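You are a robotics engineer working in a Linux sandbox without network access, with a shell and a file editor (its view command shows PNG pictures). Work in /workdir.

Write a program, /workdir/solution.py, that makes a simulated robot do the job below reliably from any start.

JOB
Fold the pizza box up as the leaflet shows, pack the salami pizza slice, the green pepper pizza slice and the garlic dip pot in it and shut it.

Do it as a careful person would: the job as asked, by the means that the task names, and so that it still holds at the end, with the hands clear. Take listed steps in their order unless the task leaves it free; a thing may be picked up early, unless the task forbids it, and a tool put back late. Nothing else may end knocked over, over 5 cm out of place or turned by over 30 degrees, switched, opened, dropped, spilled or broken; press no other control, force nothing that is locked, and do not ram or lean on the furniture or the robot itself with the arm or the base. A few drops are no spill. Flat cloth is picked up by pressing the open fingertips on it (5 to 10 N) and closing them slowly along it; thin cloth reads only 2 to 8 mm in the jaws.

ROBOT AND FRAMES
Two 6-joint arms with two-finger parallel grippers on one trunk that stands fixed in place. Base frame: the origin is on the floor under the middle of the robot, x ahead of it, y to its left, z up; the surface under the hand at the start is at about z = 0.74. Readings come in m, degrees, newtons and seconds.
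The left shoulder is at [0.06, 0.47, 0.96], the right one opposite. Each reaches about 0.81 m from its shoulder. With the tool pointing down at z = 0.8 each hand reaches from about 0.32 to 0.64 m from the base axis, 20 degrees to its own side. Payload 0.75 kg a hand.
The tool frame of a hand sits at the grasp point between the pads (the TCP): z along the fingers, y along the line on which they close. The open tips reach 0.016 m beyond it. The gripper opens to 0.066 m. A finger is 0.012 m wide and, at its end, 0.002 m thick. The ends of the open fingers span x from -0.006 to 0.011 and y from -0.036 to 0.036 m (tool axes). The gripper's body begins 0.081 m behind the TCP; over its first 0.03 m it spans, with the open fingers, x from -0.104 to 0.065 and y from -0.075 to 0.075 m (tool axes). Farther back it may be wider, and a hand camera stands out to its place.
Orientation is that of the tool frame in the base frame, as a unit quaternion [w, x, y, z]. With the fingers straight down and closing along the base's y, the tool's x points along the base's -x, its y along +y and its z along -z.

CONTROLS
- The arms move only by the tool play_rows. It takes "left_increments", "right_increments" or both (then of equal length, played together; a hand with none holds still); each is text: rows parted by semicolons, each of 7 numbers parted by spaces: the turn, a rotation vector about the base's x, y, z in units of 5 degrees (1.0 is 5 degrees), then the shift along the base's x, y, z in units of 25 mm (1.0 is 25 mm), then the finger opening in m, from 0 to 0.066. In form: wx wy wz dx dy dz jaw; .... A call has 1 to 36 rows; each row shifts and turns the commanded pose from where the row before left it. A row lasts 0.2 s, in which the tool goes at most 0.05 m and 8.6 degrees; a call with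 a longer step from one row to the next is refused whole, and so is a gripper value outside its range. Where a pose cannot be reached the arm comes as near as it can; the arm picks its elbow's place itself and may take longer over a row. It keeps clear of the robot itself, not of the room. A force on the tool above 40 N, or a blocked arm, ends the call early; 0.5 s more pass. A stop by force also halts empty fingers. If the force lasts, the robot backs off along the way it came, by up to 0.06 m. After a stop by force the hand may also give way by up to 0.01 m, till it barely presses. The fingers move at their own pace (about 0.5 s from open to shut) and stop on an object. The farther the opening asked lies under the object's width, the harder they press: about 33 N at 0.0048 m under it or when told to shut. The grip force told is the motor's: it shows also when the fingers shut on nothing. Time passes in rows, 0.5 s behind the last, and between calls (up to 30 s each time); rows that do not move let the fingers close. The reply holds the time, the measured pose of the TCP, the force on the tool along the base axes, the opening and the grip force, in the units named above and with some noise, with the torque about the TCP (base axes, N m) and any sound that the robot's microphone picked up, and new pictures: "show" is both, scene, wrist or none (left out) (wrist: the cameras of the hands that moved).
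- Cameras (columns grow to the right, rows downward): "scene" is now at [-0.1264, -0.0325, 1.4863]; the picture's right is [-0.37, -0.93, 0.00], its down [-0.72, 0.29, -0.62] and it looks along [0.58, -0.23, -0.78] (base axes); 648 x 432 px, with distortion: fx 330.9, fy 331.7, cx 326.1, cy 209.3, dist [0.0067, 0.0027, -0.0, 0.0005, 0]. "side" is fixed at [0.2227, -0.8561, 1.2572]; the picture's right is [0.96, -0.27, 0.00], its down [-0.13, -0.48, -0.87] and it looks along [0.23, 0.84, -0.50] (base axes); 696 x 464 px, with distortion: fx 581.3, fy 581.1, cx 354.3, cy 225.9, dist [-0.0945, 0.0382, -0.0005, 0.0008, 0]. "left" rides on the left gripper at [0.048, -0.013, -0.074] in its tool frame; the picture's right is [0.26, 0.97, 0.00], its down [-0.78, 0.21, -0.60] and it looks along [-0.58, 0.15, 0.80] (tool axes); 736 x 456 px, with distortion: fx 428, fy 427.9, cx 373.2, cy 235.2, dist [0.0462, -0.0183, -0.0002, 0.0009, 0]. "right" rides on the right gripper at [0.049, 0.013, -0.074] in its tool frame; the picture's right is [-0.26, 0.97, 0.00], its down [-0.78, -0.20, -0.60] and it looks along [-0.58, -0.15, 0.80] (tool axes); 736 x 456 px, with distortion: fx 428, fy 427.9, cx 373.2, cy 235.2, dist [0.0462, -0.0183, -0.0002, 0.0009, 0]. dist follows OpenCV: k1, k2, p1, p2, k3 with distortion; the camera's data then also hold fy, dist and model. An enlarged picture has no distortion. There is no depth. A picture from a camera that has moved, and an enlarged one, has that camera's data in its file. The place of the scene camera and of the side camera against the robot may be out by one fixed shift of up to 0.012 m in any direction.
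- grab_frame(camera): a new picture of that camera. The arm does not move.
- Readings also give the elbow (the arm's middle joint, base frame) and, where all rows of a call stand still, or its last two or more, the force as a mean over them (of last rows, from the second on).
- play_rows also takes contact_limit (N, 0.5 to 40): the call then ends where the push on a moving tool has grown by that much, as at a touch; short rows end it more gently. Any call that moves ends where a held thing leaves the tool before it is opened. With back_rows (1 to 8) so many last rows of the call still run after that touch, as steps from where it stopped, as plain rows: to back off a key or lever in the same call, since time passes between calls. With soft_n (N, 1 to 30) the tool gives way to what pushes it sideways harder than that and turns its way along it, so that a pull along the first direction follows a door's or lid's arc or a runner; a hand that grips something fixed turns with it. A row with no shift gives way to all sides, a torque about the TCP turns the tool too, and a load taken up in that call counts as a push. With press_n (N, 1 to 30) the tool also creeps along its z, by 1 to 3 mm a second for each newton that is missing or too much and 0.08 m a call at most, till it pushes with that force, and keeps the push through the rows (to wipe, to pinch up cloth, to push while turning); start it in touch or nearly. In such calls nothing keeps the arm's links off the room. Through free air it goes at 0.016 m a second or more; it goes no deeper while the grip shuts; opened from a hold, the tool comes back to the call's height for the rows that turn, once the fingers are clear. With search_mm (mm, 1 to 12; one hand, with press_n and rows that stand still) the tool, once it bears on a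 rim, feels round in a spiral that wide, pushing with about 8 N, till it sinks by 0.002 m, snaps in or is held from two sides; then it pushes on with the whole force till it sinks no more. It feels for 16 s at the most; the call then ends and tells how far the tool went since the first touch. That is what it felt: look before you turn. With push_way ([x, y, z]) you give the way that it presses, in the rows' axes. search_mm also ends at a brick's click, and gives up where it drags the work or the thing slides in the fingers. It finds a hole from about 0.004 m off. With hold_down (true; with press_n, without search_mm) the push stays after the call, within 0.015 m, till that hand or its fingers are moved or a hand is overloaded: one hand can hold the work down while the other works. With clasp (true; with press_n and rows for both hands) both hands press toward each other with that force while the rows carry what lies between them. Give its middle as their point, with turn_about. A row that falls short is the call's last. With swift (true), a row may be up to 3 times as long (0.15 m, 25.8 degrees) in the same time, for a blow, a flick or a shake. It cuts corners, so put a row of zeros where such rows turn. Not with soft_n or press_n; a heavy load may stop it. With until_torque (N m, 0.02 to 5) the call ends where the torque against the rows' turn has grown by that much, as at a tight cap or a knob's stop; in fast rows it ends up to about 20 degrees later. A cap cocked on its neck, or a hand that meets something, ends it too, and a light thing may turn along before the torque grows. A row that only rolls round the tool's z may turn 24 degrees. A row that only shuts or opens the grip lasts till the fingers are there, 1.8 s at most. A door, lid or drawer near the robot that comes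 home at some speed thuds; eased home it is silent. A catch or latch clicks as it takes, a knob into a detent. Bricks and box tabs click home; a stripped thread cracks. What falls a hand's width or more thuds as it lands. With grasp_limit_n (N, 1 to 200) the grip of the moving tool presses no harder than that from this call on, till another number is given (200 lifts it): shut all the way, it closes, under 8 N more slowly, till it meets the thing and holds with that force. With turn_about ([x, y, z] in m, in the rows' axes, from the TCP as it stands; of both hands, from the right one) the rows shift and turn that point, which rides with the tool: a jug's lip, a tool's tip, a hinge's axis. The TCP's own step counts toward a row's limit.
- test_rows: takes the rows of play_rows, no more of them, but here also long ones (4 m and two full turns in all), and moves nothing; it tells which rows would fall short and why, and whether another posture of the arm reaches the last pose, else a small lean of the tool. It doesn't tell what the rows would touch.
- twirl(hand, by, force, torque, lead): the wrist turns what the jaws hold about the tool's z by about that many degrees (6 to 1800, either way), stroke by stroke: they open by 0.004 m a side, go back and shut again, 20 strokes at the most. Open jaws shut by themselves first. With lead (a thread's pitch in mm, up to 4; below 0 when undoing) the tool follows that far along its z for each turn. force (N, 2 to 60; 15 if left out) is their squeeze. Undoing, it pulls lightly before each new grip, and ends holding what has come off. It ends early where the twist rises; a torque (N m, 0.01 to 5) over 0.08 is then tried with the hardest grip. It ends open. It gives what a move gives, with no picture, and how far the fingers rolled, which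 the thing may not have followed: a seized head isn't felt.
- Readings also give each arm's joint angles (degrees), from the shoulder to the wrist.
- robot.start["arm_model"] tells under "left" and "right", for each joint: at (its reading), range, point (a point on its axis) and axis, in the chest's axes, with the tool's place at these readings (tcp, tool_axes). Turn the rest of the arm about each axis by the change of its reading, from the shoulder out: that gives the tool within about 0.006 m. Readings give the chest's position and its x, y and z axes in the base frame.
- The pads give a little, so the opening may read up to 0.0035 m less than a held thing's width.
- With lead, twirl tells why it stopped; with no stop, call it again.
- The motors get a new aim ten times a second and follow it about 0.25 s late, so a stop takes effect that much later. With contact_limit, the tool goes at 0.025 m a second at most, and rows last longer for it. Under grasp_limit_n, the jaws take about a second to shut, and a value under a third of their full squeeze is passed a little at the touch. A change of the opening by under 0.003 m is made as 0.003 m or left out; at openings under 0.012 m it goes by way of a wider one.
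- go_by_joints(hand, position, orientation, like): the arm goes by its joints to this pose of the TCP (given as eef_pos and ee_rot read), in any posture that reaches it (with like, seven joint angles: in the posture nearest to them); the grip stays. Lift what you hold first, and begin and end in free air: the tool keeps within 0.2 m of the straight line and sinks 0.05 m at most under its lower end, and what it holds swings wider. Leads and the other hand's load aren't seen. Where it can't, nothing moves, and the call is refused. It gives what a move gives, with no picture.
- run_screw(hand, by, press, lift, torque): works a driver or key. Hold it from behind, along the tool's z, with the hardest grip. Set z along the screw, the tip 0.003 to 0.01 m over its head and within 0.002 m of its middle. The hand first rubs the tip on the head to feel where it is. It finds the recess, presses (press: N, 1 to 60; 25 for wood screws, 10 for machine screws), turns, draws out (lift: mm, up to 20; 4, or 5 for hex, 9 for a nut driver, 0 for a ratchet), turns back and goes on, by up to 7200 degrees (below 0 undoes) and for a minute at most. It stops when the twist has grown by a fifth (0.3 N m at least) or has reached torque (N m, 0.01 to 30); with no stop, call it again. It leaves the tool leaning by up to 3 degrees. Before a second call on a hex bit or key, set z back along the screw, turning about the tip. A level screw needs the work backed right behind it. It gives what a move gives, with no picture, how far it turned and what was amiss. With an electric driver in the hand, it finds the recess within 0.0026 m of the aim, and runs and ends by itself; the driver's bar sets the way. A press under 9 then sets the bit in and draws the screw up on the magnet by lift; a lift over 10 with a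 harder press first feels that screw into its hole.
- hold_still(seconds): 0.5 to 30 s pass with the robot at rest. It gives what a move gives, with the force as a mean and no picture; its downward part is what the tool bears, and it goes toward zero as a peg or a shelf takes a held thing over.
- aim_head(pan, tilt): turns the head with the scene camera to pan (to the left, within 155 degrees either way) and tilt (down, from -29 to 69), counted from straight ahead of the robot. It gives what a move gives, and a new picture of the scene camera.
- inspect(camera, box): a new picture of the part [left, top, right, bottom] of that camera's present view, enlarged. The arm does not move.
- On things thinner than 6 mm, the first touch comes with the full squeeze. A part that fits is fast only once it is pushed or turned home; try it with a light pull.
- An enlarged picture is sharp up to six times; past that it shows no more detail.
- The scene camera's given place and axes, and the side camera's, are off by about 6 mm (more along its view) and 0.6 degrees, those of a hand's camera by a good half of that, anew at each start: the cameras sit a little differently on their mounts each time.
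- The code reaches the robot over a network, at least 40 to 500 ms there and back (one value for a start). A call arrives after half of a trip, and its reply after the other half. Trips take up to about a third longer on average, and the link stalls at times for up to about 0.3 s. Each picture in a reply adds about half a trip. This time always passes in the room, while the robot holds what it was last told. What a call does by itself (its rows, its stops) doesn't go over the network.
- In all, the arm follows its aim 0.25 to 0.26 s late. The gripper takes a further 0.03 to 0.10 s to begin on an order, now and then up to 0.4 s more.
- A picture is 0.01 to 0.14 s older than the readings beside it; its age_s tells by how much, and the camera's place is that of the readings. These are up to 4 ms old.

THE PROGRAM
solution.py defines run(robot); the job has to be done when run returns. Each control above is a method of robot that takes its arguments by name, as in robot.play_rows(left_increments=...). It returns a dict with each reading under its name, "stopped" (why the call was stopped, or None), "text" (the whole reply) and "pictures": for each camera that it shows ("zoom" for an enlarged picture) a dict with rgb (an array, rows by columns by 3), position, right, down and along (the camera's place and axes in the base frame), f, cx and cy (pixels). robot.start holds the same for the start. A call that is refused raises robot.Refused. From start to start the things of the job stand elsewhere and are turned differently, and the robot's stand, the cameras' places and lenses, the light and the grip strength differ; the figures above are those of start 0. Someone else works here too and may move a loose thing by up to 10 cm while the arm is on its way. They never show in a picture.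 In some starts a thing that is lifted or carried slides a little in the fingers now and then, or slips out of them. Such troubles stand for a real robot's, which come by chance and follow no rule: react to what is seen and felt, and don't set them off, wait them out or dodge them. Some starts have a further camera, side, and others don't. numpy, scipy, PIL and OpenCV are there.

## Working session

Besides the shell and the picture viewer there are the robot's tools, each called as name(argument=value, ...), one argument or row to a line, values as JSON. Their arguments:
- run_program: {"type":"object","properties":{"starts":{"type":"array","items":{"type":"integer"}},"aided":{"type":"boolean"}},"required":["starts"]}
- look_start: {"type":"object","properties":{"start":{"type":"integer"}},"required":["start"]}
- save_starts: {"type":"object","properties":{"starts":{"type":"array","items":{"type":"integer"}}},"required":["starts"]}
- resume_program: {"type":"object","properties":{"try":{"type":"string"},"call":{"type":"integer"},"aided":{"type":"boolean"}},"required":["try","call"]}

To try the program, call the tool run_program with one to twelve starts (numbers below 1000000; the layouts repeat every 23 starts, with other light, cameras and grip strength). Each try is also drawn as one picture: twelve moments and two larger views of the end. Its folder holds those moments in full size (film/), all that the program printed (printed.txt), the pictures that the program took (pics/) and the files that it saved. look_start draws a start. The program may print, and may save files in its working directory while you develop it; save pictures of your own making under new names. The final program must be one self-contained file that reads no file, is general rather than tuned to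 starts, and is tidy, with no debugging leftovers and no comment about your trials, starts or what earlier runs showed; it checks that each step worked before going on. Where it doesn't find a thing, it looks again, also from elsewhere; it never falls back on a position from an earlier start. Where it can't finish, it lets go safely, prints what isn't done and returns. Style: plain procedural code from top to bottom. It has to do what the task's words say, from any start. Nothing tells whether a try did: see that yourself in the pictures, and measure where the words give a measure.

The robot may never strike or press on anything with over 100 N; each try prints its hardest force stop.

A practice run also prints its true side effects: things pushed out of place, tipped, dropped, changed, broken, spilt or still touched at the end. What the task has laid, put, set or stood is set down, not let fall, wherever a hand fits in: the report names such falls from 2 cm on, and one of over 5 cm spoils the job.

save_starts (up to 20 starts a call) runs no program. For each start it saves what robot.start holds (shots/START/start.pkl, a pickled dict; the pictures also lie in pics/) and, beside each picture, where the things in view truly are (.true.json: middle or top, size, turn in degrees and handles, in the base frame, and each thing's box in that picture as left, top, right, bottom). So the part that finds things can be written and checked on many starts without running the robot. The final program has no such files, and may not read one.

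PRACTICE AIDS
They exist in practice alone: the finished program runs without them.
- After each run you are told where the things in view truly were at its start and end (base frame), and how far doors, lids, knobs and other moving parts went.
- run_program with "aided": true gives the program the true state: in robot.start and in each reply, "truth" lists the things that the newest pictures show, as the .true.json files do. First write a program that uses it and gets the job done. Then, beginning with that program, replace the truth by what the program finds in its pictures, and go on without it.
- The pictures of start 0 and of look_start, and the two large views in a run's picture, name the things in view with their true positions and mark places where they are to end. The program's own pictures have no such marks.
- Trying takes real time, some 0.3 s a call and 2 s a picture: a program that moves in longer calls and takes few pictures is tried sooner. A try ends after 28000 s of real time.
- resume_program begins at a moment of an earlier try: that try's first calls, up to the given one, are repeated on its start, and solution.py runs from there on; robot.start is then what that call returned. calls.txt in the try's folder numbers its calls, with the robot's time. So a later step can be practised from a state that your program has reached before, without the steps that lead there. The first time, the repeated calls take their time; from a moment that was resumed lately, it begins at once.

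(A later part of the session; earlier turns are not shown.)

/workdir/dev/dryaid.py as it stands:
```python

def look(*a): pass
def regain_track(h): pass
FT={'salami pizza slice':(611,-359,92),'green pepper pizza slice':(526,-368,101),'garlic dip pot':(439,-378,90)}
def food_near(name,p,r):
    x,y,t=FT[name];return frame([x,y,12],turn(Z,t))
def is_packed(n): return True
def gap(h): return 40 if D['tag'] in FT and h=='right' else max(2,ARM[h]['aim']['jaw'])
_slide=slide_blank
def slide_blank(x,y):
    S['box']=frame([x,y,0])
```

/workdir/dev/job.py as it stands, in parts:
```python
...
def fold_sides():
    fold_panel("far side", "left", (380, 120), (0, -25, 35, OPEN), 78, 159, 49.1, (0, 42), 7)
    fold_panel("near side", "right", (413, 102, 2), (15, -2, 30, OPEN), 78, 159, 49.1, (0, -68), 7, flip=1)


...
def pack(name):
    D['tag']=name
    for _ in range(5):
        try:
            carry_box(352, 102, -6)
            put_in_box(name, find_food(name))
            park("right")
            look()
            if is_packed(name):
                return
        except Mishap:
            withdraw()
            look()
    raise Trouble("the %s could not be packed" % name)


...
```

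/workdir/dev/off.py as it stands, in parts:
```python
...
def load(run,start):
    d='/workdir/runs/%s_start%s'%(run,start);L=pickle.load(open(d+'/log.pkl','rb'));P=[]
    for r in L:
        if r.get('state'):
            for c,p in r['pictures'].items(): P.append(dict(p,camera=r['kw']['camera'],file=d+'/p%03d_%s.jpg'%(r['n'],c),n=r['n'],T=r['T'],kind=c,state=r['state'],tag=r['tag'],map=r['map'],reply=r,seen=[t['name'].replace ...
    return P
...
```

```bash
cd /workdir/dev; cat eyes.py
```

```text
# ------------------------------------------------------------------ seeing

def lens(picture):
    K = [[picture["f"], 0, picture["cx"]], [0, picture.get("fy", picture["f"]), picture["cy"]], [0, 0, 1]]
    return np.array(K, float), np.array(picture.get("dist", np.zeros(5)), float)


def told_place(picture):
    u, _, v = np.linalg.svd(np.transpose([picture[k] for k in ("right", "down", "along")]))
    return frame(np.array(picture["position"]) * 1000 - Z * TABLE, u @ v)


def slight(x):
    return frame(x[:3], turn(x[3:6]))


def eye_of(picture):
    """Where the camera truly stood, as far as the calibration tells."""
    if picture["camera"] == "scene":
        return S["head"] @ told_place(picture)
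    arm = ARM[picture["camera"]]
    p, R, _ = kinematics(picture["camera"], picture["joints"] + arm["offset"])
    return frame(p, R) @ arm["mount"] @ slight(arm["mount error"])


def rays_of(picture, pixels):
    flat = cv2.undistortPoints(np.array(pixels, float).reshape(-1, 1, 2), *lens(picture))[:, 0]
    return np.c_[flat, np.ones(len(flat))]


def pixels_of(picture, points):
    seen = unapply(eye_of(picture), points).reshape(-1, 3)
    K, dist = lens(picture)
    if not dist.any():
        return seen[:, :2] / seen[:, 2:] * np.diag(K)[:2] + K[:2, 2]
    return cv2.projectPoints(seen, np.zeros(3), np.zeros(3), K, dist)[0][:, 0]


def on_level(eye, rays, height=0):
    ways = rays @ eye[:3, :3].T
    return eye[:3, 3] + ways * (height - eye[2, 3]) / np.minimum(ways[:, 2:], -0.02)


def sample(image, pixels):
    return map_coordinates(image, np.moveaxis(pixels, -1, 0)[::-1], order=1, mode="nearest")


def photo(camera, box=None):
    if box is None:
        picture = control("grab_frame", camera=camera)["pictures"][camera]
    else:
        picture = control("inspect", camera=camera, box=box)["pictures"]["zoom"]
    return develop(dict(picture, camera=camera, joints=read_joints(camera) if camera in HANDS else None))


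def develop(picture):
    rgb = cv2.GaussianBlur(picture["rgb"].astype(np.float32), (0, 0), 1) + 4
    picture["hue"] = np.log(rgb[..., [0, 2]] / rgb[..., 1:2])
    picture["light"], picture["size"] = rgb.mean(2), rgb.shape[1::-1]
    return picture


def close_up(points, margin=25):
    """The scene camera's enlarged picture of these points."""
    whole_view = S["overview"]
    pixels = pixels_of(whole_view, points)
    margin *= whole_view["f"] / 900
    size = np.array(whole_view["size"])
    low, high = np.clip(pixels.min(0) - margin, 0, size - 20), np.clip(pixels.max(0) + margin, 20, size)
    return photo("scene", [int(v) for v in (*low, *high)])


def grid_of(picture, pitch):
    rows, columns = picture["light"].shape
    return np.mgrid[pitch // 2:columns:pitch, pitch // 2:rows:pitch].reshape(2, -1).T


def learn_colours(pictures):
    """The hues of table and card in this camera: the two that fill the work area."""
    hues = []
    for picture in pictures:
        u, v = grid_of(picture, 4).T
        x, y, _ = on_level(eye_of(picture), rays_of(picture, np.c_[u, v])).T
        lit = picture["light"][v, u] > 0.5 * np.percentile(picture["light"], 80)
        hues.append(picture["hue"][v, u][lit & (x > 280) & (x < 590) & (y > -250) & (y < 450)])
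    hues = np.vstack(hues)
    split = np.percentile(hues[:, 0], [3, 90]).mean()
    S["colours"][pictures[0]["camera"]] = [np.median(hues[k], axis=0) for k in (hues[:, 0] < split, hues[:, 0] > split)]


def survey(picture):
    """Finds rays to card, to bare table and to the border between the two."""
    table, card = S["colours"][picture["camera"]]
    span = card - table
    tint = (picture["hue"] - table) @ span / (span @ span)
    stray = np.abs((picture["hue"] - table) @ [-span[1], span[0]]) / (span @ span)
    known = (picture["light"] > 0.42 * np.percentile(picture["light"], 80)) & (stray < 0.4)
    kind = known * ((np.abs(tint - 1) < 0.35) * 1.0 - (np.abs(tint) < 0.35))
    picture["kind"] = kind
    spots = grid_of(picture, picture.get("pitch", 14))
    kinds = kind[spots[:, 1], spots[:, 0]]
    smooth = cv2.GaussianBlur(tint, (0, 0), 1)
    slope = np.stack(np.gradient(smooth)[::-1], -1)
    inside = (smooth > 0.5).astype(np.uint8)
    v, u = np.nonzero((inside - cv2.erode(inside, np.ones((3, 3), np.uint8)))[6:-6, 6:-6])
    v, u = v + 6, u + 6
    steep = np.maximum(np.linalg.norm(slope[v, u], axis=1), 0.02)[:, None]
    inward = slope[v, u] / steep
    border = np.c_[u, v] - inward * np.clip((smooth[v, u][:, None] - 0.5) / steep, 0, 1.5)
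    border = border[(sample(kind, border + 7 * inward) > 0.9) & (sample(kind, border - 5 * inward) < -0.9)]
    border = border[::len(border) // 700 + 1]
    picture["areas"] = rays_of(picture, spots[kinds != 0]), kinds[kinds != 0]
    picture["border"] = rays_of(picture, border) if len(border) else np.zeros((0, 3))
    return picture


def corners_of(name, box, folds):
    """A panel's corners, on its outer face and on its inner one."""
    outline = np.array(PANELS[name][3], float)
    faces = [np.c_[outline, np.full(len(outline), z)] for z in (0, CARD)]
    return apply(panel_frame(name, box, folds), faces)


def all_corners():
    return np.vstack([corners_of(name, S["box"], S["folds"])[0] for name in PANELS])


def silhouette(picture):
    """Signed distance on the table, in the box's frame, from what the box hides from the camera."""
    eye = unapply(S["box"], eye_of(picture)[:3, 3])
    mask = np.zeros((1600, 1200), np.uint8)
    for name in PANELS:
        corners = corners_of(name, WORLD, S["folds"])
        cast = eye + (corners - eye) * eye[2] / np.maximum(eye[2] - corners[..., 2:], 1)
        outer, inner = np.int32(np.round((cast[..., :2] + [300, 480]) * 32))
        sides = np.stack([outer, inner, np.roll(inner, 1, 0), np.roll(outer, 1, 0)], 1)
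        for polygon in (outer, inner, *sides):
            cv2.fillPoly(mask, [polygon], 1, shift=4)
    mask = cv2.morphologyEx(mask, cv2.MORPH_CLOSE, np.ones((7, 7), np.uint8))
    outside, inside = (cv2.distanceTransform(m, cv2.DIST_L2, 5) for m in (1 - mask, mask))
    return np.where(mask, 1 - inside, outside) / 2


def distances(picture, field, box, rays):
    spots = (unapply(box, on_level(eye_of(picture), rays))[:, :2] + [300, 480]) * 2
    return sample(field, spots)


def misfit(picture, field, box, tolerance):
    """How far the box misses the picture: by areas while the tolerance is wide, else by its border."""
    if tolerance <= 4:
        return distances(picture, field, box, picture["border"])
    rays, kinds = picture["areas"]
    return np.maximum(0, distances(picture, field, box, rays) * kinds)


def best_fit(misfits, x, tolerance, trust=0.1):
    """Robust least squares; x counts in units of its expected spread. Returns x and what is left."""
    for _ in range(12):
        off = misfits(x)
        slopes = np.array([(misfits(x + d) - off) / 0.02 for d in 0.02 * np.eye(len(x))])
        weighted = slopes * trust / (tolerance ** 2 + off ** 2)
        step = np.linalg.solve(weighted @ slopes.T + np.eye(len(x)), -weighted @ off - x)
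        x = x + step * min(1.5, 1.5 / max(np.abs(step).max(), 1e-9))
        if np.abs(step).max() < 0.004:
            break
    return x, np.log1p((misfits(x) / tolerance) ** 2).sum()


def moved(box, x):
    return box @ frame([x[0], x[1], 0], turn(Z, x[2]))


def agreement(picture):
    """The share of the border that lies on the box's outline, among what lies near the box."""
    off = np.abs(distances(picture, silhouette(picture), S["box"], picture["border"]))
    return np.sum(off < 2) / max(50, np.sum(off < 25))


def fit_place(picture, tolerances):
    for tolerance in tolerances:
        field, box, spread = silhouette(picture), S["box"], np.array([20, 20, 8])
        x, left = best_fit(lambda x: misfit(picture, field, moved(box, x * spread), tolerance),
                           np.zeros(3), tolerance, trust=20)
        S["box"] = moved(box, x * spread)
    return left


def find_blank():
    """Searches the scene camera's whole view for the flat blank."""
    learn_colours([S["overview"]])
    picture, found = survey(dict(S["overview"], pitch=4)), []
    for heading in (-60, -30, 0, 30):
        S["box"] = frame([430, 0, 0], turn(Z, heading)) @ frame([0, 90, 0])
        found.append((fit_place(picture, [40, 10]), heading, S["box"]))
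    S["box"] = min(found)[2]
    picture = survey(close_up(all_corners(), 40))
    fit_place(picture, [8, 3, 1])
    return picture


def fit_robot(pictures):
    """Fits the joints' offsets, the cameras' mounts and the blank's place to all the pictures at once."""
    spread = np.r_[np.tile([0.8, 0.5, 0.5, 2.5, 2, 2.5] + [3.5] * 3 + [0.35] * 3, 2), [10] * 3, [0.6] * 3, 30, 30, 5]
    box, head = S["box"], frame(told_place(S["overview"])[:3, 3])

    def adopt(x):
        x = x * spread
        for hand, part in zip(HANDS, (x[:12], x[12:24])):
            ARM[hand].update({"offset": part[:6], "mount error": part[6:]})
        S["head"] = head @ slight(x[24:30]) @ np.linalg.inv(head)
        S["box"] = moved(box, x[30:])

    def misfits(x):
        adopt(x)
        return np.concatenate([misfit(p, f, S["box"], tolerance) for p, f in zip(pictures, fields)])

    x = np.zeros(len(spread))
    for tolerance in (25, 8, 3, 1):
        fields = [silhouette(picture) for picture in pictures]
        x = best_fit(misfits, x, tolerance, trust=1 if tolerance > 4 else 0.15)[0]
        adopt(x)


def sketch(picture, folds):
    """Which panel each pixel would show with these folds; 0 where there is none."""
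    eye, (K, _) = eye_of(picture), lens(picture)
    labels, nearness = np.zeros(picture["kind"].shape, np.uint8), np.zeros(picture["kind"].shape, np.float32)
    for label, name in enumerate(PANELS, 1):
        corners = corners_of(name, S["box"], folds).mean(0)
        mask = cv2.fillPoly(np.zeros_like(labels), [np.int32(pixels_of(picture, corners) * 16)], 1, shift=4)
        left, top, width, height = cv2.boundingRect(mask)
        v, u = part = np.s_[top:top + height, left:left + width]
        first, second, third = unapply(eye, corners[:3])
        normal = np.cross(second - first, third - first)
        a, b, c = normal @ np.linalg.inv(K) / (normal @ first)
        near = a * np.r_[u] + b * np.r_[v][:, None] + c
        shows = (mask[part] > 0) & (near > nearness[part])
        labels[part][shows], nearness[part][shows] = label, near[shows]
    return labels


def likeness(picture, folds):
    """How well the box with these folds explains the picture's edges and colours."""
    if "edges" not in picture:
        slope = np.linalg.norm(np.gradient(np.log(picture["light"])), axis=0)
        slope = cv2.GaussianBlur(slope, (0, 0), 1.2)
        picture["edges"] = slope / (slope + 0.04)
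    labels = sketch(picture, folds)
    lines, near_lines = (cv2.morphologyEx(labels, cv2.MORPH_GRADIENT, np.ones((n, n), np.uint8)) > 0 for n in (3, 5))
    colours = np.where(labels > 0, picture["kind"], -picture["kind"])
    return (picture["edges"][lines] - 0.25).sum() + 0.25 * np.minimum(colours, 0)[~near_lines].sum()


def fit_folds(picture, names, guesses):
    """Improves each guess at these folds, one fold after the other, and keeps the likeliest."""
    def score(folds):
        return likeness(picture, folds)

    found = []
    for guess in guesses:
        folds = dict(S["folds"], **dict(zip(names, guess)))
        for changes in (np.arange(-24, 25, 4.0), np.arange(-3, 4.0)):
            for name in names:
                folds = max((dict(folds, **{name: folds[name] + change}) for change in sorted(changes, key=abs)), key=score)
        found.append(folds)
    S["folds"] = max(found, key=score)


def locate(picture):
    """Fits the box's place, from near where it was and, if need be, from farther off."""
    start, found = S["box"], []
    for tolerances in ([3, 1], [8, 3, 1], [40, 15, 6, 3, 1]):
        S["box"] = start
        fit_place(picture, tolerances)
        found.append((agreement(picture), len(found), S["box"]))
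        if found[-1][0] > 0.8 and apart(start, S["box"]) < 4:
            break
    share, _, S["box"] = max(found)
    return share


def look(names=(), guesses=()):
    """Measures where the box is and, given guesses at them, how far the named panels are folded."""
    for _ in range(2):
        flat = [corners_of(name, S["box"], dict.fromkeys(PANELS, 0))[0] for name in PANELS]
        picture = survey(close_up(np.vstack([all_corners(), *flat]), 40))
        share = locate(picture)
        if names:
            fit_folds(picture, names, guesses)
            share = locate(picture)
        seen(picture,names,share)
        if share > 0.6:
            return
        fit_place(survey(dict(photo("scene"), pitch=4)), [40, 10])
    raise Mishap("the box was lost from sight")


# Hues, as they differ from the card's, and how much they vary.
CHEESE, WHITE = ((0.07, -0.39), 0.1), ((-0.13, 0.15), 0.1)
SALAMI, PEPPER = ((0.85, 0.15), 0.25), ((-0.35, -0.62), 0.19)
TOPPINGS = [(-24, 8, 9.5), (-6.3, -8.3, 9), (14, 2, 8), (33, -1, 6.3)]
BOARD = 12.0


def spot_food(picture, name, region):
    """Matches a thing's top to the picture, laid flat over a region. Returns the match and the thing's frame."""
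    top = 22 if "pot" in name else 16
    (x0, x1), (y0, y1) = region
    xs, ys = np.mgrid[x0:x1, y0:y1]
    pixels = pixels_of(picture, np.dstack([xs, ys, np.full(xs.shape, BOARD + top)])).reshape(*xs.shape, 2)
    table, card = S["colours"][picture["camera"]]
    hue, light = (cv2.remap(picture[k], pixels.astype(np.float32), None, cv2.INTER_LINEAR) for k in ("hue", "light"))
    dx, dy = np.mgrid[-55:56, -55:56]

    def share(colour, mask, weight=1):
        like = np.exp(-0.5 * (((hue - card - colour[0]) / colour[1]) ** 2).sum(2)) * weight * (light > 0)
        return cv2.filter2D(like.astype(np.float32), -1, mask / mask.sum(), borderType=cv2.BORDER_CONSTANT)

    def match(heading):
        x, y = dx * cos(heading) + dy * sin(heading), dy * cos(heading) - dx * sin(heading)
        if "pot" in name:
            bright, r = np.clip(2 * light / np.median(picture["light"]) - 2, 0, 1), np.hypot(x, y)
            scores = share(WHITE, r < 26, bright) - 2 * share(WHITE, (r > 27) & (r < 36), bright)
        else:
            rim = np.min([np.hypot(x - a, y - b) - r for a, b, r in TOPPINGS], axis=0)
            colour, topping = (SALAMI, rim < 0) if "salami" in name else (PEPPER, (rim < 0) & (rim > -3.5))
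            cheese = (np.abs(y) < 15.7 - 0.175 * x) & (np.abs(x - 4) < 43) & ~topping
            scores = np.sqrt(np.maximum(0, share(CHEESE, cheese) * share(colour, topping)))
        return scores.max(), heading, scores.argmax()

    score, heading, index = match(90)
    if "pot" not in name:
        heading = max(map(match, range(-90, 270, 10)))[1]
        score, heading, index = max(map(match, range(heading - 6, heading + 7)))
    spot, eye = np.array([xs.flat[index], ys.flat[index], BOARD + top]), eye_of(picture)[:3, 3]
    x, y, _ = unapply(S["box"], spot)
    beside = share((table - card, 0.1), np.abs(np.hypot(dx, dy) - 45) < 8).flat[index]
    level = CARD if abs(x) < 95 and -330 < y < 100 else 0 if beside > 0.6 else BOARD
    spot = eye + (spot - eye) * (eye[2] - level - top) / (eye[2] - spot[2])
    return score, frame(spot - top * Z, turn(Z, heading))
```

```bash
cd /workdir/dev; cat hooks.py; cat build.py; cat dry.py
```

```text
# ------------------------------------------------------------ development hooks
import pickle, base64, zlib, traceback, sys
np.set_printoptions(precision=1,suppress=True,linewidth=200)
D=dict(n=0,T={},log=[],tag='',map=np.eye(4))
FPS=['front wall','wall top','inner wall','far front ear','near front ear','far side','near side']
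LPS=['back wall','lid','far wing','near wing','flap']
TN={'far side':'left side','near side':'right side','far front ear':'left front ear','near front ear':'right front ear','far back ear':'left back ear','near back ear':'right back ear','far wing':'left lid wing','near wing':'right lid wing','flap':'lid flap'}
def note(*a):
    with open('log.txt','a') as f: print(D['n'],*a,file=f)
def xyt(B): return np.r_[B[:2,3],turn_of(B[:3,:3])[2]]
_control=control
def control(name,**kw):
    before=state() if name in('inspect','grab_frame') else None
    r=_control(name,**kw); D['n']+=1
    if 'truth' in r: D['T'].update({t['name'].replace('pizza box ',''):t for t in r['truth']})
    if 'truth' in r: D['seen']=[t['name'].replace('pizza box ','') for t in r['truth']]
    d={k:v for k,v in r.items() if k not in('pictures','arm_model')}
    d['pictures']={c:{k:v for k,v in p.items() if k!='rgb'} for c,p in r.get('pictures',{}).items()}
    for c,p in r.get('pictures',{}).items(): cv2.imwrite('p%03d_%s.jpg'%(D['n'],c),p['rgb'][:,:,::-1],[1,96])
    d.update(n=D['n'],name=name,kw=kw,state=before,tag=D['tag'],aim={h:ARM[h]['aim'] for h in HANDS},T=dict(D['T']),map=D['map'])
    D['log'].append(d)
    if r.get('stopped'): note('STOP',r['stopped'][:70])
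    for l in r['text'].split('\n'):
        if any(w in l for w in('sound','heard','short','click','thud','reach','itself')): note('>>',l[:200])
    return r
def state():
    s={k:v for k,v in S.items() if k!='robot' and not k.startswith('_')}
    s['reply']={k:v for k,v in S['reply'].items() if k not in('pictures','truth','text','arm_model')}
    if 'overview' in s: s['overview']={k:v for k,v in s['overview'].items() if k not in('rgb','hue','light','areas','border')}
    return pickle.dumps((s,ARM,D['n'],D['T'],D['map']))
def mark(name):
    open('mark_%s.pkl'%name,'wb').write(state()); note('MARK',name)
def true_folds(T=None):
    return {p:(T or D['T']).get(TN.get(p,p),{}).get('now',0) for p in PANELS}
def true_box(T=None,M=None):
    T=T or D['T'];t=T['pizza box'];c=np.array(t['centre'])*1000;c[2]=0
    return (D['map'] if M is None else M)@frame(c,turn(Z,t['yaw']-180))
def st(tag,hand,T=None,parts=()):
    if 'dry' in D: return
    T=S['box'] if T is None else T;a=ARM[hand]['aim'];Q=T[:3,:3].T;extra=[]
    if D['T']:
        t=D['T']['pizza box'];f=true_folds();b=np.linalg.inv(S['box'])@true_box()
        extra=['box %.0f %.0f %.0f'%tuple(xyt(b)),'tilt %d'%t['tilt'] if t['tilt'] else '',*[str(f[p])+('' if TN.get(p,p) in D.get('seen',[]) else '?') for p in parts]]
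    note(tag,hand[0],where(hand,a['tip'],T),'F',np.round(Q@S['reply'][hand+'_ft_force']).astype(int),'gap %.1f'%gap(hand),*extra)
def rep(tag,name,T):
    if 'dry' in D: return
    st(tag,'right',T)
    if D['T']: t=D['T'][name];note('  ',unapply(true_box(),apply(D['map'],np.array(t['centre'])*1000-Z*TABLE)),t['yaw'],t['tilt'],S['reply']['right_gripper_force'])
def peek():
    if 'dry' not in D: close_up(all_corners())
def run(robot):
    if RESUME:
        s,a,D['n'],D['T'],D['map']=pickle.loads(zlib.decompress(base64.b64decode(RESUME)));S.update(s);ARM.update(a);S['robot']=robot
    else:
        wake(robot);D['T'].update({t['name'].replace('pizza box ',''):t for t in robot.start.get('truth',[])})
    try: main()
    except Trouble as e: note('TROUBLE',e);print('TROUBLE',e)
    except Exception: note('CRASH',traceback.format_exc());print(traceback.format_exc())
    finally:
        note('END',{k:v for k,v in true_folds().items() if abs(v)>1})
        pickle.dump(D['log'],open('log.pkl','wb'))
def main():
    names=[f.__name__ for f in STEPS]
    for f in STEPS[names.index(FROM) if FROM else 0:]:
        D['tag']=f.__name__;mark(f.__name__);f()
        if f is calibrate and D['T'] and 'dry' not in D:
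            ns=[n for n in PANELS if TN.get(n,n) in D['T'] and n in('lid','flap','inner wall','front wall','back wall','wall top')]
            v=np.array(D['T']['inner wall']['centre'])-D['T']['lid flap']['centre'];c=np.array(D['T']['pizza box']['centre'])*[1000,1000,0]
            D['map']=S['box']@np.linalg.inv(frame(c,turn(Z,np.degrees(np.arctan2(-v[0],v[1])))))
    mark('end')
def seen(picture,names,share):
    o=['look',xyt(S['box']),'%.2f'%share]
    if D['T']:
        f=true_folds();o+=['err',xyt(np.linalg.inv(true_box())@S['box'])]+['%s %d/%d'%(n,S['folds'][n],f[n]) for n in PANELS if n in names or abs(S['folds'][n]-f[n])>10 and TN.get(n,n) in D['seen']]
    else: o+=['%s %d'%(n,S['folds'][n]) for n in names]
    note(*o)
def seen_food(name,score,T):
    o=['food',name[:6],'%.2f'%score,xyt(T),T[2,3]]
    if D['T']: t=D['T'][name];o+=['err',T[:2,3]-apply(D['map'],np.array(t['centre'])*1000)[:2],t['yaw'],t['tilt']]
    note(*o)
import sys,base64,zlib,pickle,glob
# build.py "parts" [run mark]
src=''.join(open('/workdir/dev/'+f+'.py').read()+'\n' for f in sys.argv[1].split())
res=''
if len(sys.argv)>2:
    d=glob.glob('/workdir/runs/%s*'%sys.argv[2])[0];b=open(d+'/mark_%s.pkl'%sys.argv[3],'rb').read()
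    res=base64.b64encode(zlib.compress(b)).decode();print('resume',d.split('/')[-1],'call',pickle.loads(b)[2])
open('/workdir/solution.py','w').write(src+'RESUME=%r\nFROM=%r\n'%(res,sys.argv[3] if res else None))
# dry run of solution.py's main with ideal arms: reach, joint limits, clearances
import sys,os,pickle,numpy as np
from scipy.spatial import cKDTree
os.makedirs('/tmp/dry',exist_ok=True);os.chdir('/tmp/dry')
g={};exec(open('/workdir/solution.py').read(),g);globals().update({k:v for k,v in g.items() if not k.startswith('__')})
st0=pickle.load(open('/workdir/shots/15/start.pkl','rb'))
def boxpts(x,y,z,d=8):
    a=[np.linspace(lo,hi,max(2,int((hi-lo)/d)+1)) for lo,hi in(x,y,z)];P=np.array(np.meshgrid(*a)).reshape(3,-1).T
    return P[np.any([(P[:,i]==a[i][0])|(P[:,i]==a[i][-1]) for i in range(3)],0)]
BODY=np.vstack([boxpts((-30,30),(-75,75),(-105,-81)),boxpts((-110,-30),(-25,25),(-135,-81)),boxpts((40,65),(-20,20),(-90,-64)),boxpts((-30,30),(-30,30),(-230,-105),12)])
def fingers(j):
    o=[]
    for z in np.arange(16,-81,-4):
        t=min(1,(16-z)/48);w=6+16*t;th=2+19*t
        for s in(1,-1):
            for x in np.linspace(-w,w,5)+1: o+=[(x,s*(j/2+(16-z)*0.035),z),(x,s*(j/2+th),z)]
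    return np.array(o)
def cloud(h,q,j):
    p,R,_=kinematics(h,q);m=ARM[h]['model'];w=p-R[:,2]*200
    Q=turn(unit(m['axis'][0]),q[0]-m['at'][0]);sh=np.array(m['point'][1])*1000
    e=S['chest']+sh+Q@turn(unit(m['axis'][1]),q[1]-m['at'][1])@(np.array(m['point'][3])*1000-sh)
    return BODY@R.T+p,fingers(j)@R.T+p,np.linspace(e,w,20)
def paneld(P):
    best=(999,'')
    for n,(_,_,_,o) in PANELS.items():
        L=unapply(panel_frame(n,S['box'],S['folds']),P);o=np.array(o);lo=np.r_[o.min(0),0];hi=np.r_[o.max(0),3]
        best=min(best,(np.linalg.norm(np.maximum(0,np.maximum(lo-L,L-hi)),axis=1).min(),n))
    return best
REC={}
def row_for(h,w):
    q=solve_joints(h,tcp_of(w),w['R'],ARM[h]['q']);ARM[h]['q']=q;ARM[h]['aim']=w;REC.setdefault(h,[]).append((q,w));return ''
CUR={}
def control(name,**kw):
    if name!='play_rows': return dict(stopped=None,pictures={},text='')
    f=sys._getframe(1)
    while f.f_code.co_name in('move','go','settle','travel','work'): f=f.f_back
    f0=f.f_code.co_name
    n=max(map(len,REC.values()));hh=999;out={h:dict(lim=999,reach=0,tab=999,pan=(999,''),fin=(999,''),x=0,jump=0) for h in REC}
    for k in range(n):
        for h in REC:
            q,w=REC[h][k];CUR[h]=cloud(h,q,w['jaw']);o=out[h];rg=np.array(ARM[h]['model']['range'])[JOINTS]
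            o['lim']=min(o['lim'],np.min(np.r_[q-rg[:,0],rg[:,1]-q]));o['reach']=max(o['reach'],np.linalg.norm(tcp_of(w)-w['R'][:,2]*200-S['chest']-[60,470*ARM[h]['side'],0]))
            B=CUR[h][0]
            if '-t' in sys.argv and (B[B[:,0]<195,2]-90).min(initial=999)<10: b=B[B[:,0]<195];print(D['tag'],tcp_of(w),b[b[:,2].argmin()],w['R'][:,2],w['R'][:,0])
            o['tab']=min(o['tab'],B[:,2].min(),(B[B[:,0]<195,2]-90).min(initial=999));o['pan']=min(o['pan'],paneld(B));F=CUR[h][1];o['low']=min(o.get('low',99),F[:,2].min());F=F[F[:,2]>25]
            if f0 in('hold','let_go'): o['fin']=min(o['fin'],paneld(F))
            o['q4']=min(o.get('q4',99),q[4]);o['x']=max(o['x'],(B[:,0]-0.4*B[:,2]).max())
            if k: o['jump']=max(o['jump'],np.abs(q-REC[h][k-1][0]).max())
        if len(CUR)==2:
            a,b=[np.vstack(CUR[h][:2]) for h in HANDS];ta,tb=cKDTree(a),cKDTree(b)
            hh=min(hh,ta.query(b)[0].min(),ta.query(CUR['right'][2])[0].min()-30,tb.query(CUR['left'][2])[0].min()-30)
    f=sys._getframe(1)
    while f.f_code.co_name in('move','go','settle','travel','work'): f=f.f_back
    s=''
    for h,o in out.items():
        bad=[('lim %d'%o['lim'])*int(o['lim']<6),('reach %d'%o['reach'])*int(o['reach']>600),('tab %d'%o['tab'])*int(o['tab']<20),('pan %d %s'%o['pan'])*int(o['pan'][0]<15),('fin %d %s'%o['fin'])*int(o['fin'][0]<12),('x %d'%o['x'])*int(o['x']>595),('jump %d'%o['jump'])*int(o['jump']>20),('LOW %d'%o['low'])*int(o['low']<-5),('q4 %d'%o['q4'])*int(o['q4']<13)]
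        if any(bad) or VERB: s+=' | %s %s %s'%(h[0],' '.join(b for b in bad if b),np.round(ARM[h]['q']).astype(int))
        p,R,_=kinematics(h,ARM[h]['q']);x=Rotation.from_matrix(R).as_quat();r=S['reply'];q7=np.zeros(7);q7[JOINTS]=ARM[h]['q']
        r.update({h+'_eef_pos':(p+Z*TABLE)/1000,h+'_ee_rot':[x[3],*x[:3]],h+'_joint angles':q7,h+'_finger_gap':max(2,ARM[h]['aim']['jaw'])/1000})
    if (s or hh<15) and D.setdefault("np",[]).append(1) is None and len(D["np"])<(400 if VERB else 100): print(D['tag'],f.f_code.co_name,f.f_lineno-OFF,'hh %d'%hh,s)
    REC.clear();return dict(stopped=None,pictures={},text='')
OFF=open('/workdir/solution.py').read().split('# ------------------------------------------------------------ common moves')[0].count('\n');VERB='-v' in sys.argv
exec(open('/workdir/dev/dryaid.py').read(),g);g.update(row_for=row_for,control=control,note=lambda *a:None,mark=lambda n:None,FROM=None);D['dry']=1
class Rb: start=st0
wake(Rb);S['box']=frame([431,124,0],turn(Z,-2));S['folds']={p:0 for p in PANELS}
if '-e' in sys.argv: exec(sys.argv[sys.argv.index('-e')+1],g)
else: g['STEPS'].pop(0);g['main']()
```

```bash
cd /workdir/dev; sed -n 360,392p job.py; cat dryaid.py; cat feas.py; cat ../lg.sh; cat off.py
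```

```text
    def pusher(wall, top, inner, force=0 * Z, off=0):
        fold, way_on = top + inner, wall + top + inner
        off += CARD / 2 + np.interp(fold, [120, 150], [2, 0])
        point = 48.9 * radial(wall) + 6.7 * radial(wall + top) - off * radial(way_on + 90) \
            + np.interp(fold, [110, 150], [35, 42]) * radial(way_on)
        return way(C, point, scoop(np.interp(fold, [80, 150], [40, 0]), 0, 1), 56, fingertip(-1, 56), force)

    def clamp(x, jaw, force, height=3):
        return way(C, [x, 0, height], scoop(0, 0, 1), jaw, MID_TIP, force)

    def pad(height, force, jaw=24):
        return way(C, [face, 0, height], scoop(0, 0, 1), jaw, fingertip(-1, jaw), force)

    now = [S["folds"][name] for name in FRONT]
    outside = shifted(pusher(*now, off=22), 45 * C[:3, :3] @ radial(now[0]))
    travel(hand, shifted(outside, 45 * Z), outside)
    go(hand, pusher(*now, off=22), pusher(*now, off=6), step=15)
    settle(hand, within=2)
    st('under',hand,C,FPS)
    # The three folds and the push along x and z, stage by stage.
    stages = np.array([[0, 0, 0, 0, 0], [90, 7, 6, -4, 0], [90, 30, 13, -5, -4], [90, 60, 13, -2, -7],
                       [90, 92, 16, 2, -8], [90, 95, 55, 6, -5]], float)
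    stages[:, :3] = np.maximum(stages[:, :3], now)
    for stretch in np.array_split(np.linspace(0, 5, 26), 5):
        keys = [[np.interp(u, range(6), column) for column in stages.T] for u in stretch]
        work(hand, [pusher(*key[:3], key[3] * X + key[4] * Z) for key in keys], step=5)
        st('roll %.1f'%stretch[-1],hand,C,FPS)
        nudge(hand, 0.4 * np.clip(miss(hand), -4, 4))
    work(hand, [clamp(-11, 42, 6 * X - 3 * Z, 2)], step=3, rest=2)
    st('low',hand,C,FPS)
    ARM[hand]["bias"] *= 0
    work(hand, [clamp(-11, 24, 8 * X), clamp(-8, 0, 10 * X + 5 * Z)], rest=5)
    st('clamp',hand,C,FPS)

def look(*a): pass
def regain_track(h): pass
FT={'salami pizza slice':(611,-359,92),'green pepper pizza slice':(526,-368,101),'garlic dip pot':(439,-378,90)}
def food_near(name,p,r):
    x,y,t=FT[name];return frame([x,y,12],turn(Z,t))
def is_packed(n): return True
def gap(h): return 40 if D['tag'] in FT and h=='right' else max(2,ARM[h]['aim']['jaw'])
_slide=slide_blank
def slide_blank(x,y):
    S['box']=frame([x,y,0])
# worst margins of a piece of the job for several places of the box
import sys,os,pickle,numpy as np
os.makedirs('/tmp/dry',exist_ok=True);os.chdir('/tmp/dry')
g={};exec(open('/workdir/solution.py').read(),g);globals().update({k:v for k,v in g.items() if not k.startswith('__')})
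st0=pickle.load(open('/workdir/shots/15/start.pkl','rb'))
BODY=np.array([(x,y,z) for x in(-30,30) for y in(-75,75) for z in(-105,-81)]+[(-110,y,z) for y in(-25,25) for z in(-135,-81)]+[(65,y,z) for y in(-20,20) for z in(-90,-64)]+[(x,y,-230) for x in(-30,30) for y in(-30,30)],float)
W={}
def row_for(h,w):
    q=solve_joints(h,tcp_of(w),w['R'],ARM[h]['q']);ARM[h]['q']=q;ARM[h]['aim']=w
    p,R,_=kinematics(h,q);rg=np.array(ARM[h]['model']['range'])[JOINTS];m=np.r_[q-rg[:,0],rg[:,1]-q];B=BODY@R.T+p
    o=W.setdefault(h[0],dict(lim=(999,0),q4=99,x=0,tab=999,el=999))
    o['lim']=min(o['lim'],(m.min(),m.argmin()%6));o['q4']=min(o['q4'],abs(q[4]));o['el']=min(o['el'],q[2]);o['x']=max(o['x'],(B[:,0]-0.4*B[:,2]).max());o['tab']=min(o['tab'],B[:,2].min(),(B[B[:,0]<195,2]-90).min(initial=999))
    x=Rotation.from_matrix(R).as_quat();q7=np.zeros(7);q7[JOINTS]=q
    S['reply'].update({h+'_eef_pos':(p+Z*TABLE)/1000,h+'_ee_rot':[x[3],*x[:3]],h+'_joint angles':q7,h+'_finger_gap':max(2,w['jaw'])/1000})
    return ''
exec(open('/workdir/dev/dryaid.py').read(),g);g.update(row_for=row_for,control=lambda name,**kw:dict(stopped=None,pictures={},text=''),note=lambda *a:None,mark=lambda n:None,FROM=None);D['dry']=1
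class Rb: start=st0
wake(Rb)
for pl in eval(sys.argv[1]):
    S['box']=frame([*pl[:2],0],turn(Z,pl[2]));S['folds']={p:0 for p in PANELS};park(*HANDS);W.clear()
    exec(sys.argv[2],g)
    print(pl,' | '.join('%s lim %d(j%d) elbow %d q4 %d x %d tab %d'%(h,*o['lim'],o['el'],o['q4'],o['x'],o['tab']) for h,o in sorted(W.items())))
# lg.sh run start [from to]
awk -v a=${3:-0} -v b=${4:-9999} '$1+0>=a && $1+0<=b' /workdir/runs/$1_start$2/log.txt | sed 's/  */ /g; s/\[ /[/g; s/\. / /g; s/\.\]/]/g' | cut -c1-${W:-170}
# offline helpers: load the pictures of a run
import pickle,glob,sys,time
for f in('core','eyes'): exec(open('/workdir/dev/%s.py'%f).read())
np.set_printoptions(precision=1,suppress=True,linewidth=200)
sys.path.insert(0,'/workdir');from mont import mont
TN={'far side':'left side','near side':'right side','far front ear':'left front ear','near front ear':'right front ear','far back ear':'left back ear','near back ear':'right back ear','far wing':'left lid wing','near wing':'right lid wing','flap':'lid flap'}
def load(run,start):
    d='/workdir/runs/%s_start%s'%(run,start);L=pickle.load(open(d+'/log.pkl','rb'));P=[]
    for r in L:
        if r.get('state'):
            for c,p in r['pictures'].items(): P.append(dict(p,camera=r['kw']['camera'],file=d+'/p%03d_%s.jpg'%(r['n'],c),n=r['n'],T=r['T'],kind=c,state=r['state'],tag=r['tag'],map=r['map'],reply=r,seen=[t['name'].replace('pizza box ','') for t in r.get('truth',[])]))
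    return P
def enter(p):
    s,a,*_=pickle.loads(p['state']);S.clear();S.update(s);ARM.update(a);cam=p['camera']
    return develop(dict(p,rgb=cv2.imread(p['file'])[:,:,::-1],joints=read_joints(cam) if cam in HANDS else None))
def tbox(T):
    t=T['pizza box'];c=np.array(t['centre'])*1000;c[2]=0;return frame(c,turn(Z,t['yaw']-180))
def tfolds(T): return {p:T.get(TN.get(p,p),{}).get('now',0) for p in PANELS}
def truth(p): S['box']=p['map']@tbox(p['T']);S['folds']=tfolds(p['T'])
def xyt(B): return np.r_[B[:2,3],turn_of(B[:3,:3])[2]]
def draw(p,sc=1):
    im=cv2.resize(p['rgb'][:,:,::-1],None,fx=sc,fy=sc,interpolation=cv2.INTER_CUBIC)
    for n in PANELS:
        c=corners_of(n,S['box'],S['folds'])[1];c=np.vstack([np.linspace(a,b,12) for a,b in zip(c,np.roll(c,-1,0))]);z=unapply(eye_of(p),c);c=c[z[:,2]>0.6*np.linalg.norm(z,axis=1)]
        if len(c):
            for u in pixels_of(p,c): cv2.circle(im,tuple(np.int32((u+.5)*sc)),1,(255,0,0),-1)
    return im
```

```bash
cd /workdir/dev; sed -i 's/(380, 120), (0, -25, 35, OPEN)/(380, 120), (-10, -35, 35, OPEN)/; s/(413, 102, 2)/(413, 106, 2)/; s/carry_box(352, 102, -6)/carry_box(350, 92, -6)/' job.py; python3 build.py "core eyes job hooks"; timeout 500 python3 dry.py | cut -c1-150 | head -70
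```

```text
far side fold_up 274 hh 12 
roll roll_inner_wall 383 hh 60  | l pan 11 inner wall [ 28  29 110  38  38  -7]
salami pizza slice put_in_box 554 hh 688  | r x 618 [  2  49  56  23  76 -95]
salami pizza slice put_in_box 556 hh 712  | r x 639 [  1  53  58  23  71 -99]
salami pizza slice put_in_box 565 hh 718  | r x 649 [  2  55  59  24  68 -99]
salami pizza slice put_in_box 567 hh 718  | r x 649 [  2  55  59  24  68 -99]
salami pizza slice put_in_box 573 hh 715  | r x 647 [  2  54  59  24  69 -99]
salami pizza slice put_in_box 573 hh 237  | r x 638 [ 57  50  58   6  51 -16]
salami pizza slice put_in_box 578 hh 255  | r pan 12 far back ear [ 57  56  60   7  43 -18]
salami pizza slice put_in_box 580 hh 259  | r pan 12 far back ear [ 57  56  60   7  43 -18]
green pepper pizza slice put_in_box 578 hh 241  | r pan 12 near back ear [ 61  52  68  19  44 -49]
green pepper pizza slice put_in_box 580 hh 245  | r pan 12 near back ear [ 61  52  68  19  44 -49]
```

```bash
cd /workdir; python3 - <<'E'
import json,glob
for s in range(23):
    f=glob.glob('shots/%d/pics/*scene.true.json'%s) or glob.glob('shots/%d/*scene.true.json'%s)
    if not f: print(s,'none');continue
    T=json.load(open(f[0]));T=T if isinstance(T,list) else T.get('things',T)
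    o=[]
    for t in T:
        if 'pizza box' in t['name']: continue
        c=t.get('centre') or t.get('top')
        o.append('%s %d %d y%d'%(t['name'][:7],c[0]*1000,c[1]*1000,t.get('yaw',0)))
    print(s,' | '.join(o))
E
```

```text
0 salami  597 -346 y95 | green p 513 -360 y104 | garlic  426 -375 y-80
1 salami  627 -398 y75 | green p 543 -384 y84 | garlic  456 -369 y-100 | pizza b 543 -384 y-100
2 salami  515 -425 y85 | green p 430 -425 y94 | garlic  342 -424 y-90 | pizza b 430 -425 y-90
3 salami  541 -377 y98 | green p 458 -396 y107 | garlic  373 -415 y-77 | pizza b 458 -396 y-77
4 salami  535 -366 y95 | green p 451 -381 y104 | garlic  364 -396 y-80 | pizza b 451 -381 y-80
5 salami  545 -424 y62 | green p 467 -391 y71 | garlic  386 -357 y-113 | pizza b 467 -391 y-113
6 salami  594 -347 y95 | green p 510 -363 y104 | garlic  424 -378 y-80 | pizza b 510 -362 y-80
7 salami  518 -404 y92 | green p 433 -415 y101 | garlic  346 -426 y-83 | pizza b 433 -415 y-83
8 salami  489 -376 y87 | green p 404 -379 y96 | garlic  316 -382 y-88 | pizza b 404 -379 y-88
9 salami  576 -376 y85 | green p 491 -376 y94 | garlic  403 -375 y-90 | pizza b 491 -376 y-90
10 salami  574 -343 y95 | green p 491 -358 y104 | garlic  404 -374 y-80 | pizza b 491 -358 y-80
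11 salami  530 -399 y94 | green p 446 -412 y103 | garlic  359 -425 y-81 | pizza b 446 -412 y-81
12 salami  501 -368 y89 | green p 416 -373 y98 | garlic  328 -379 y-86 | pizza b 416 -373 y-86
13 salami  538 -413 y88 | green p 453 -417 y97 | garlic  365 -422 y-87 | pizza b 453 -417 y-87
14 salami  602 -383 y82 | green p 517 -379 y91 | garlic  429 -375 y-93 | pizza b 517 -379 y-93
15 salami  611 -359 y92 | green p 526 -368 y101 | garlic  439 -378 y-83 | pizza b 526 -368 y-83
16 salami  511 -391 y81 | green p 426 -385 y90 | garlic  339 -378 y-94 | pizza b 426 -385 y-94
17 salami  569 -378 y97 | green p 486 -396 y106 | garlic  400 -415 y-78 | pizza b 486 -396 y-78
18 salami  557 -401 y92 | green p 473 -412 y101 | garlic  385 -422 y-83 | pizza b 473 -411 y-83
19 salami  554 -407 y70 | green p 472 -385 y79 | garlic  387 -362 y-105 | pizza b 472 -385 y-105
20 salami  489 -367 y82 | green p 404 -363 y91 | garlic  316 -359 y-93 | pizza b 404 -363 y-93
21 salami  499 -365 y93 | green p 414 -376 y102 | garlic  327 -388 y-82 | pizza b 414 -376 y-82
22 salami  499 -408 y88 | green p 414 -412 y97 | garlic  326 -416 y-87
```

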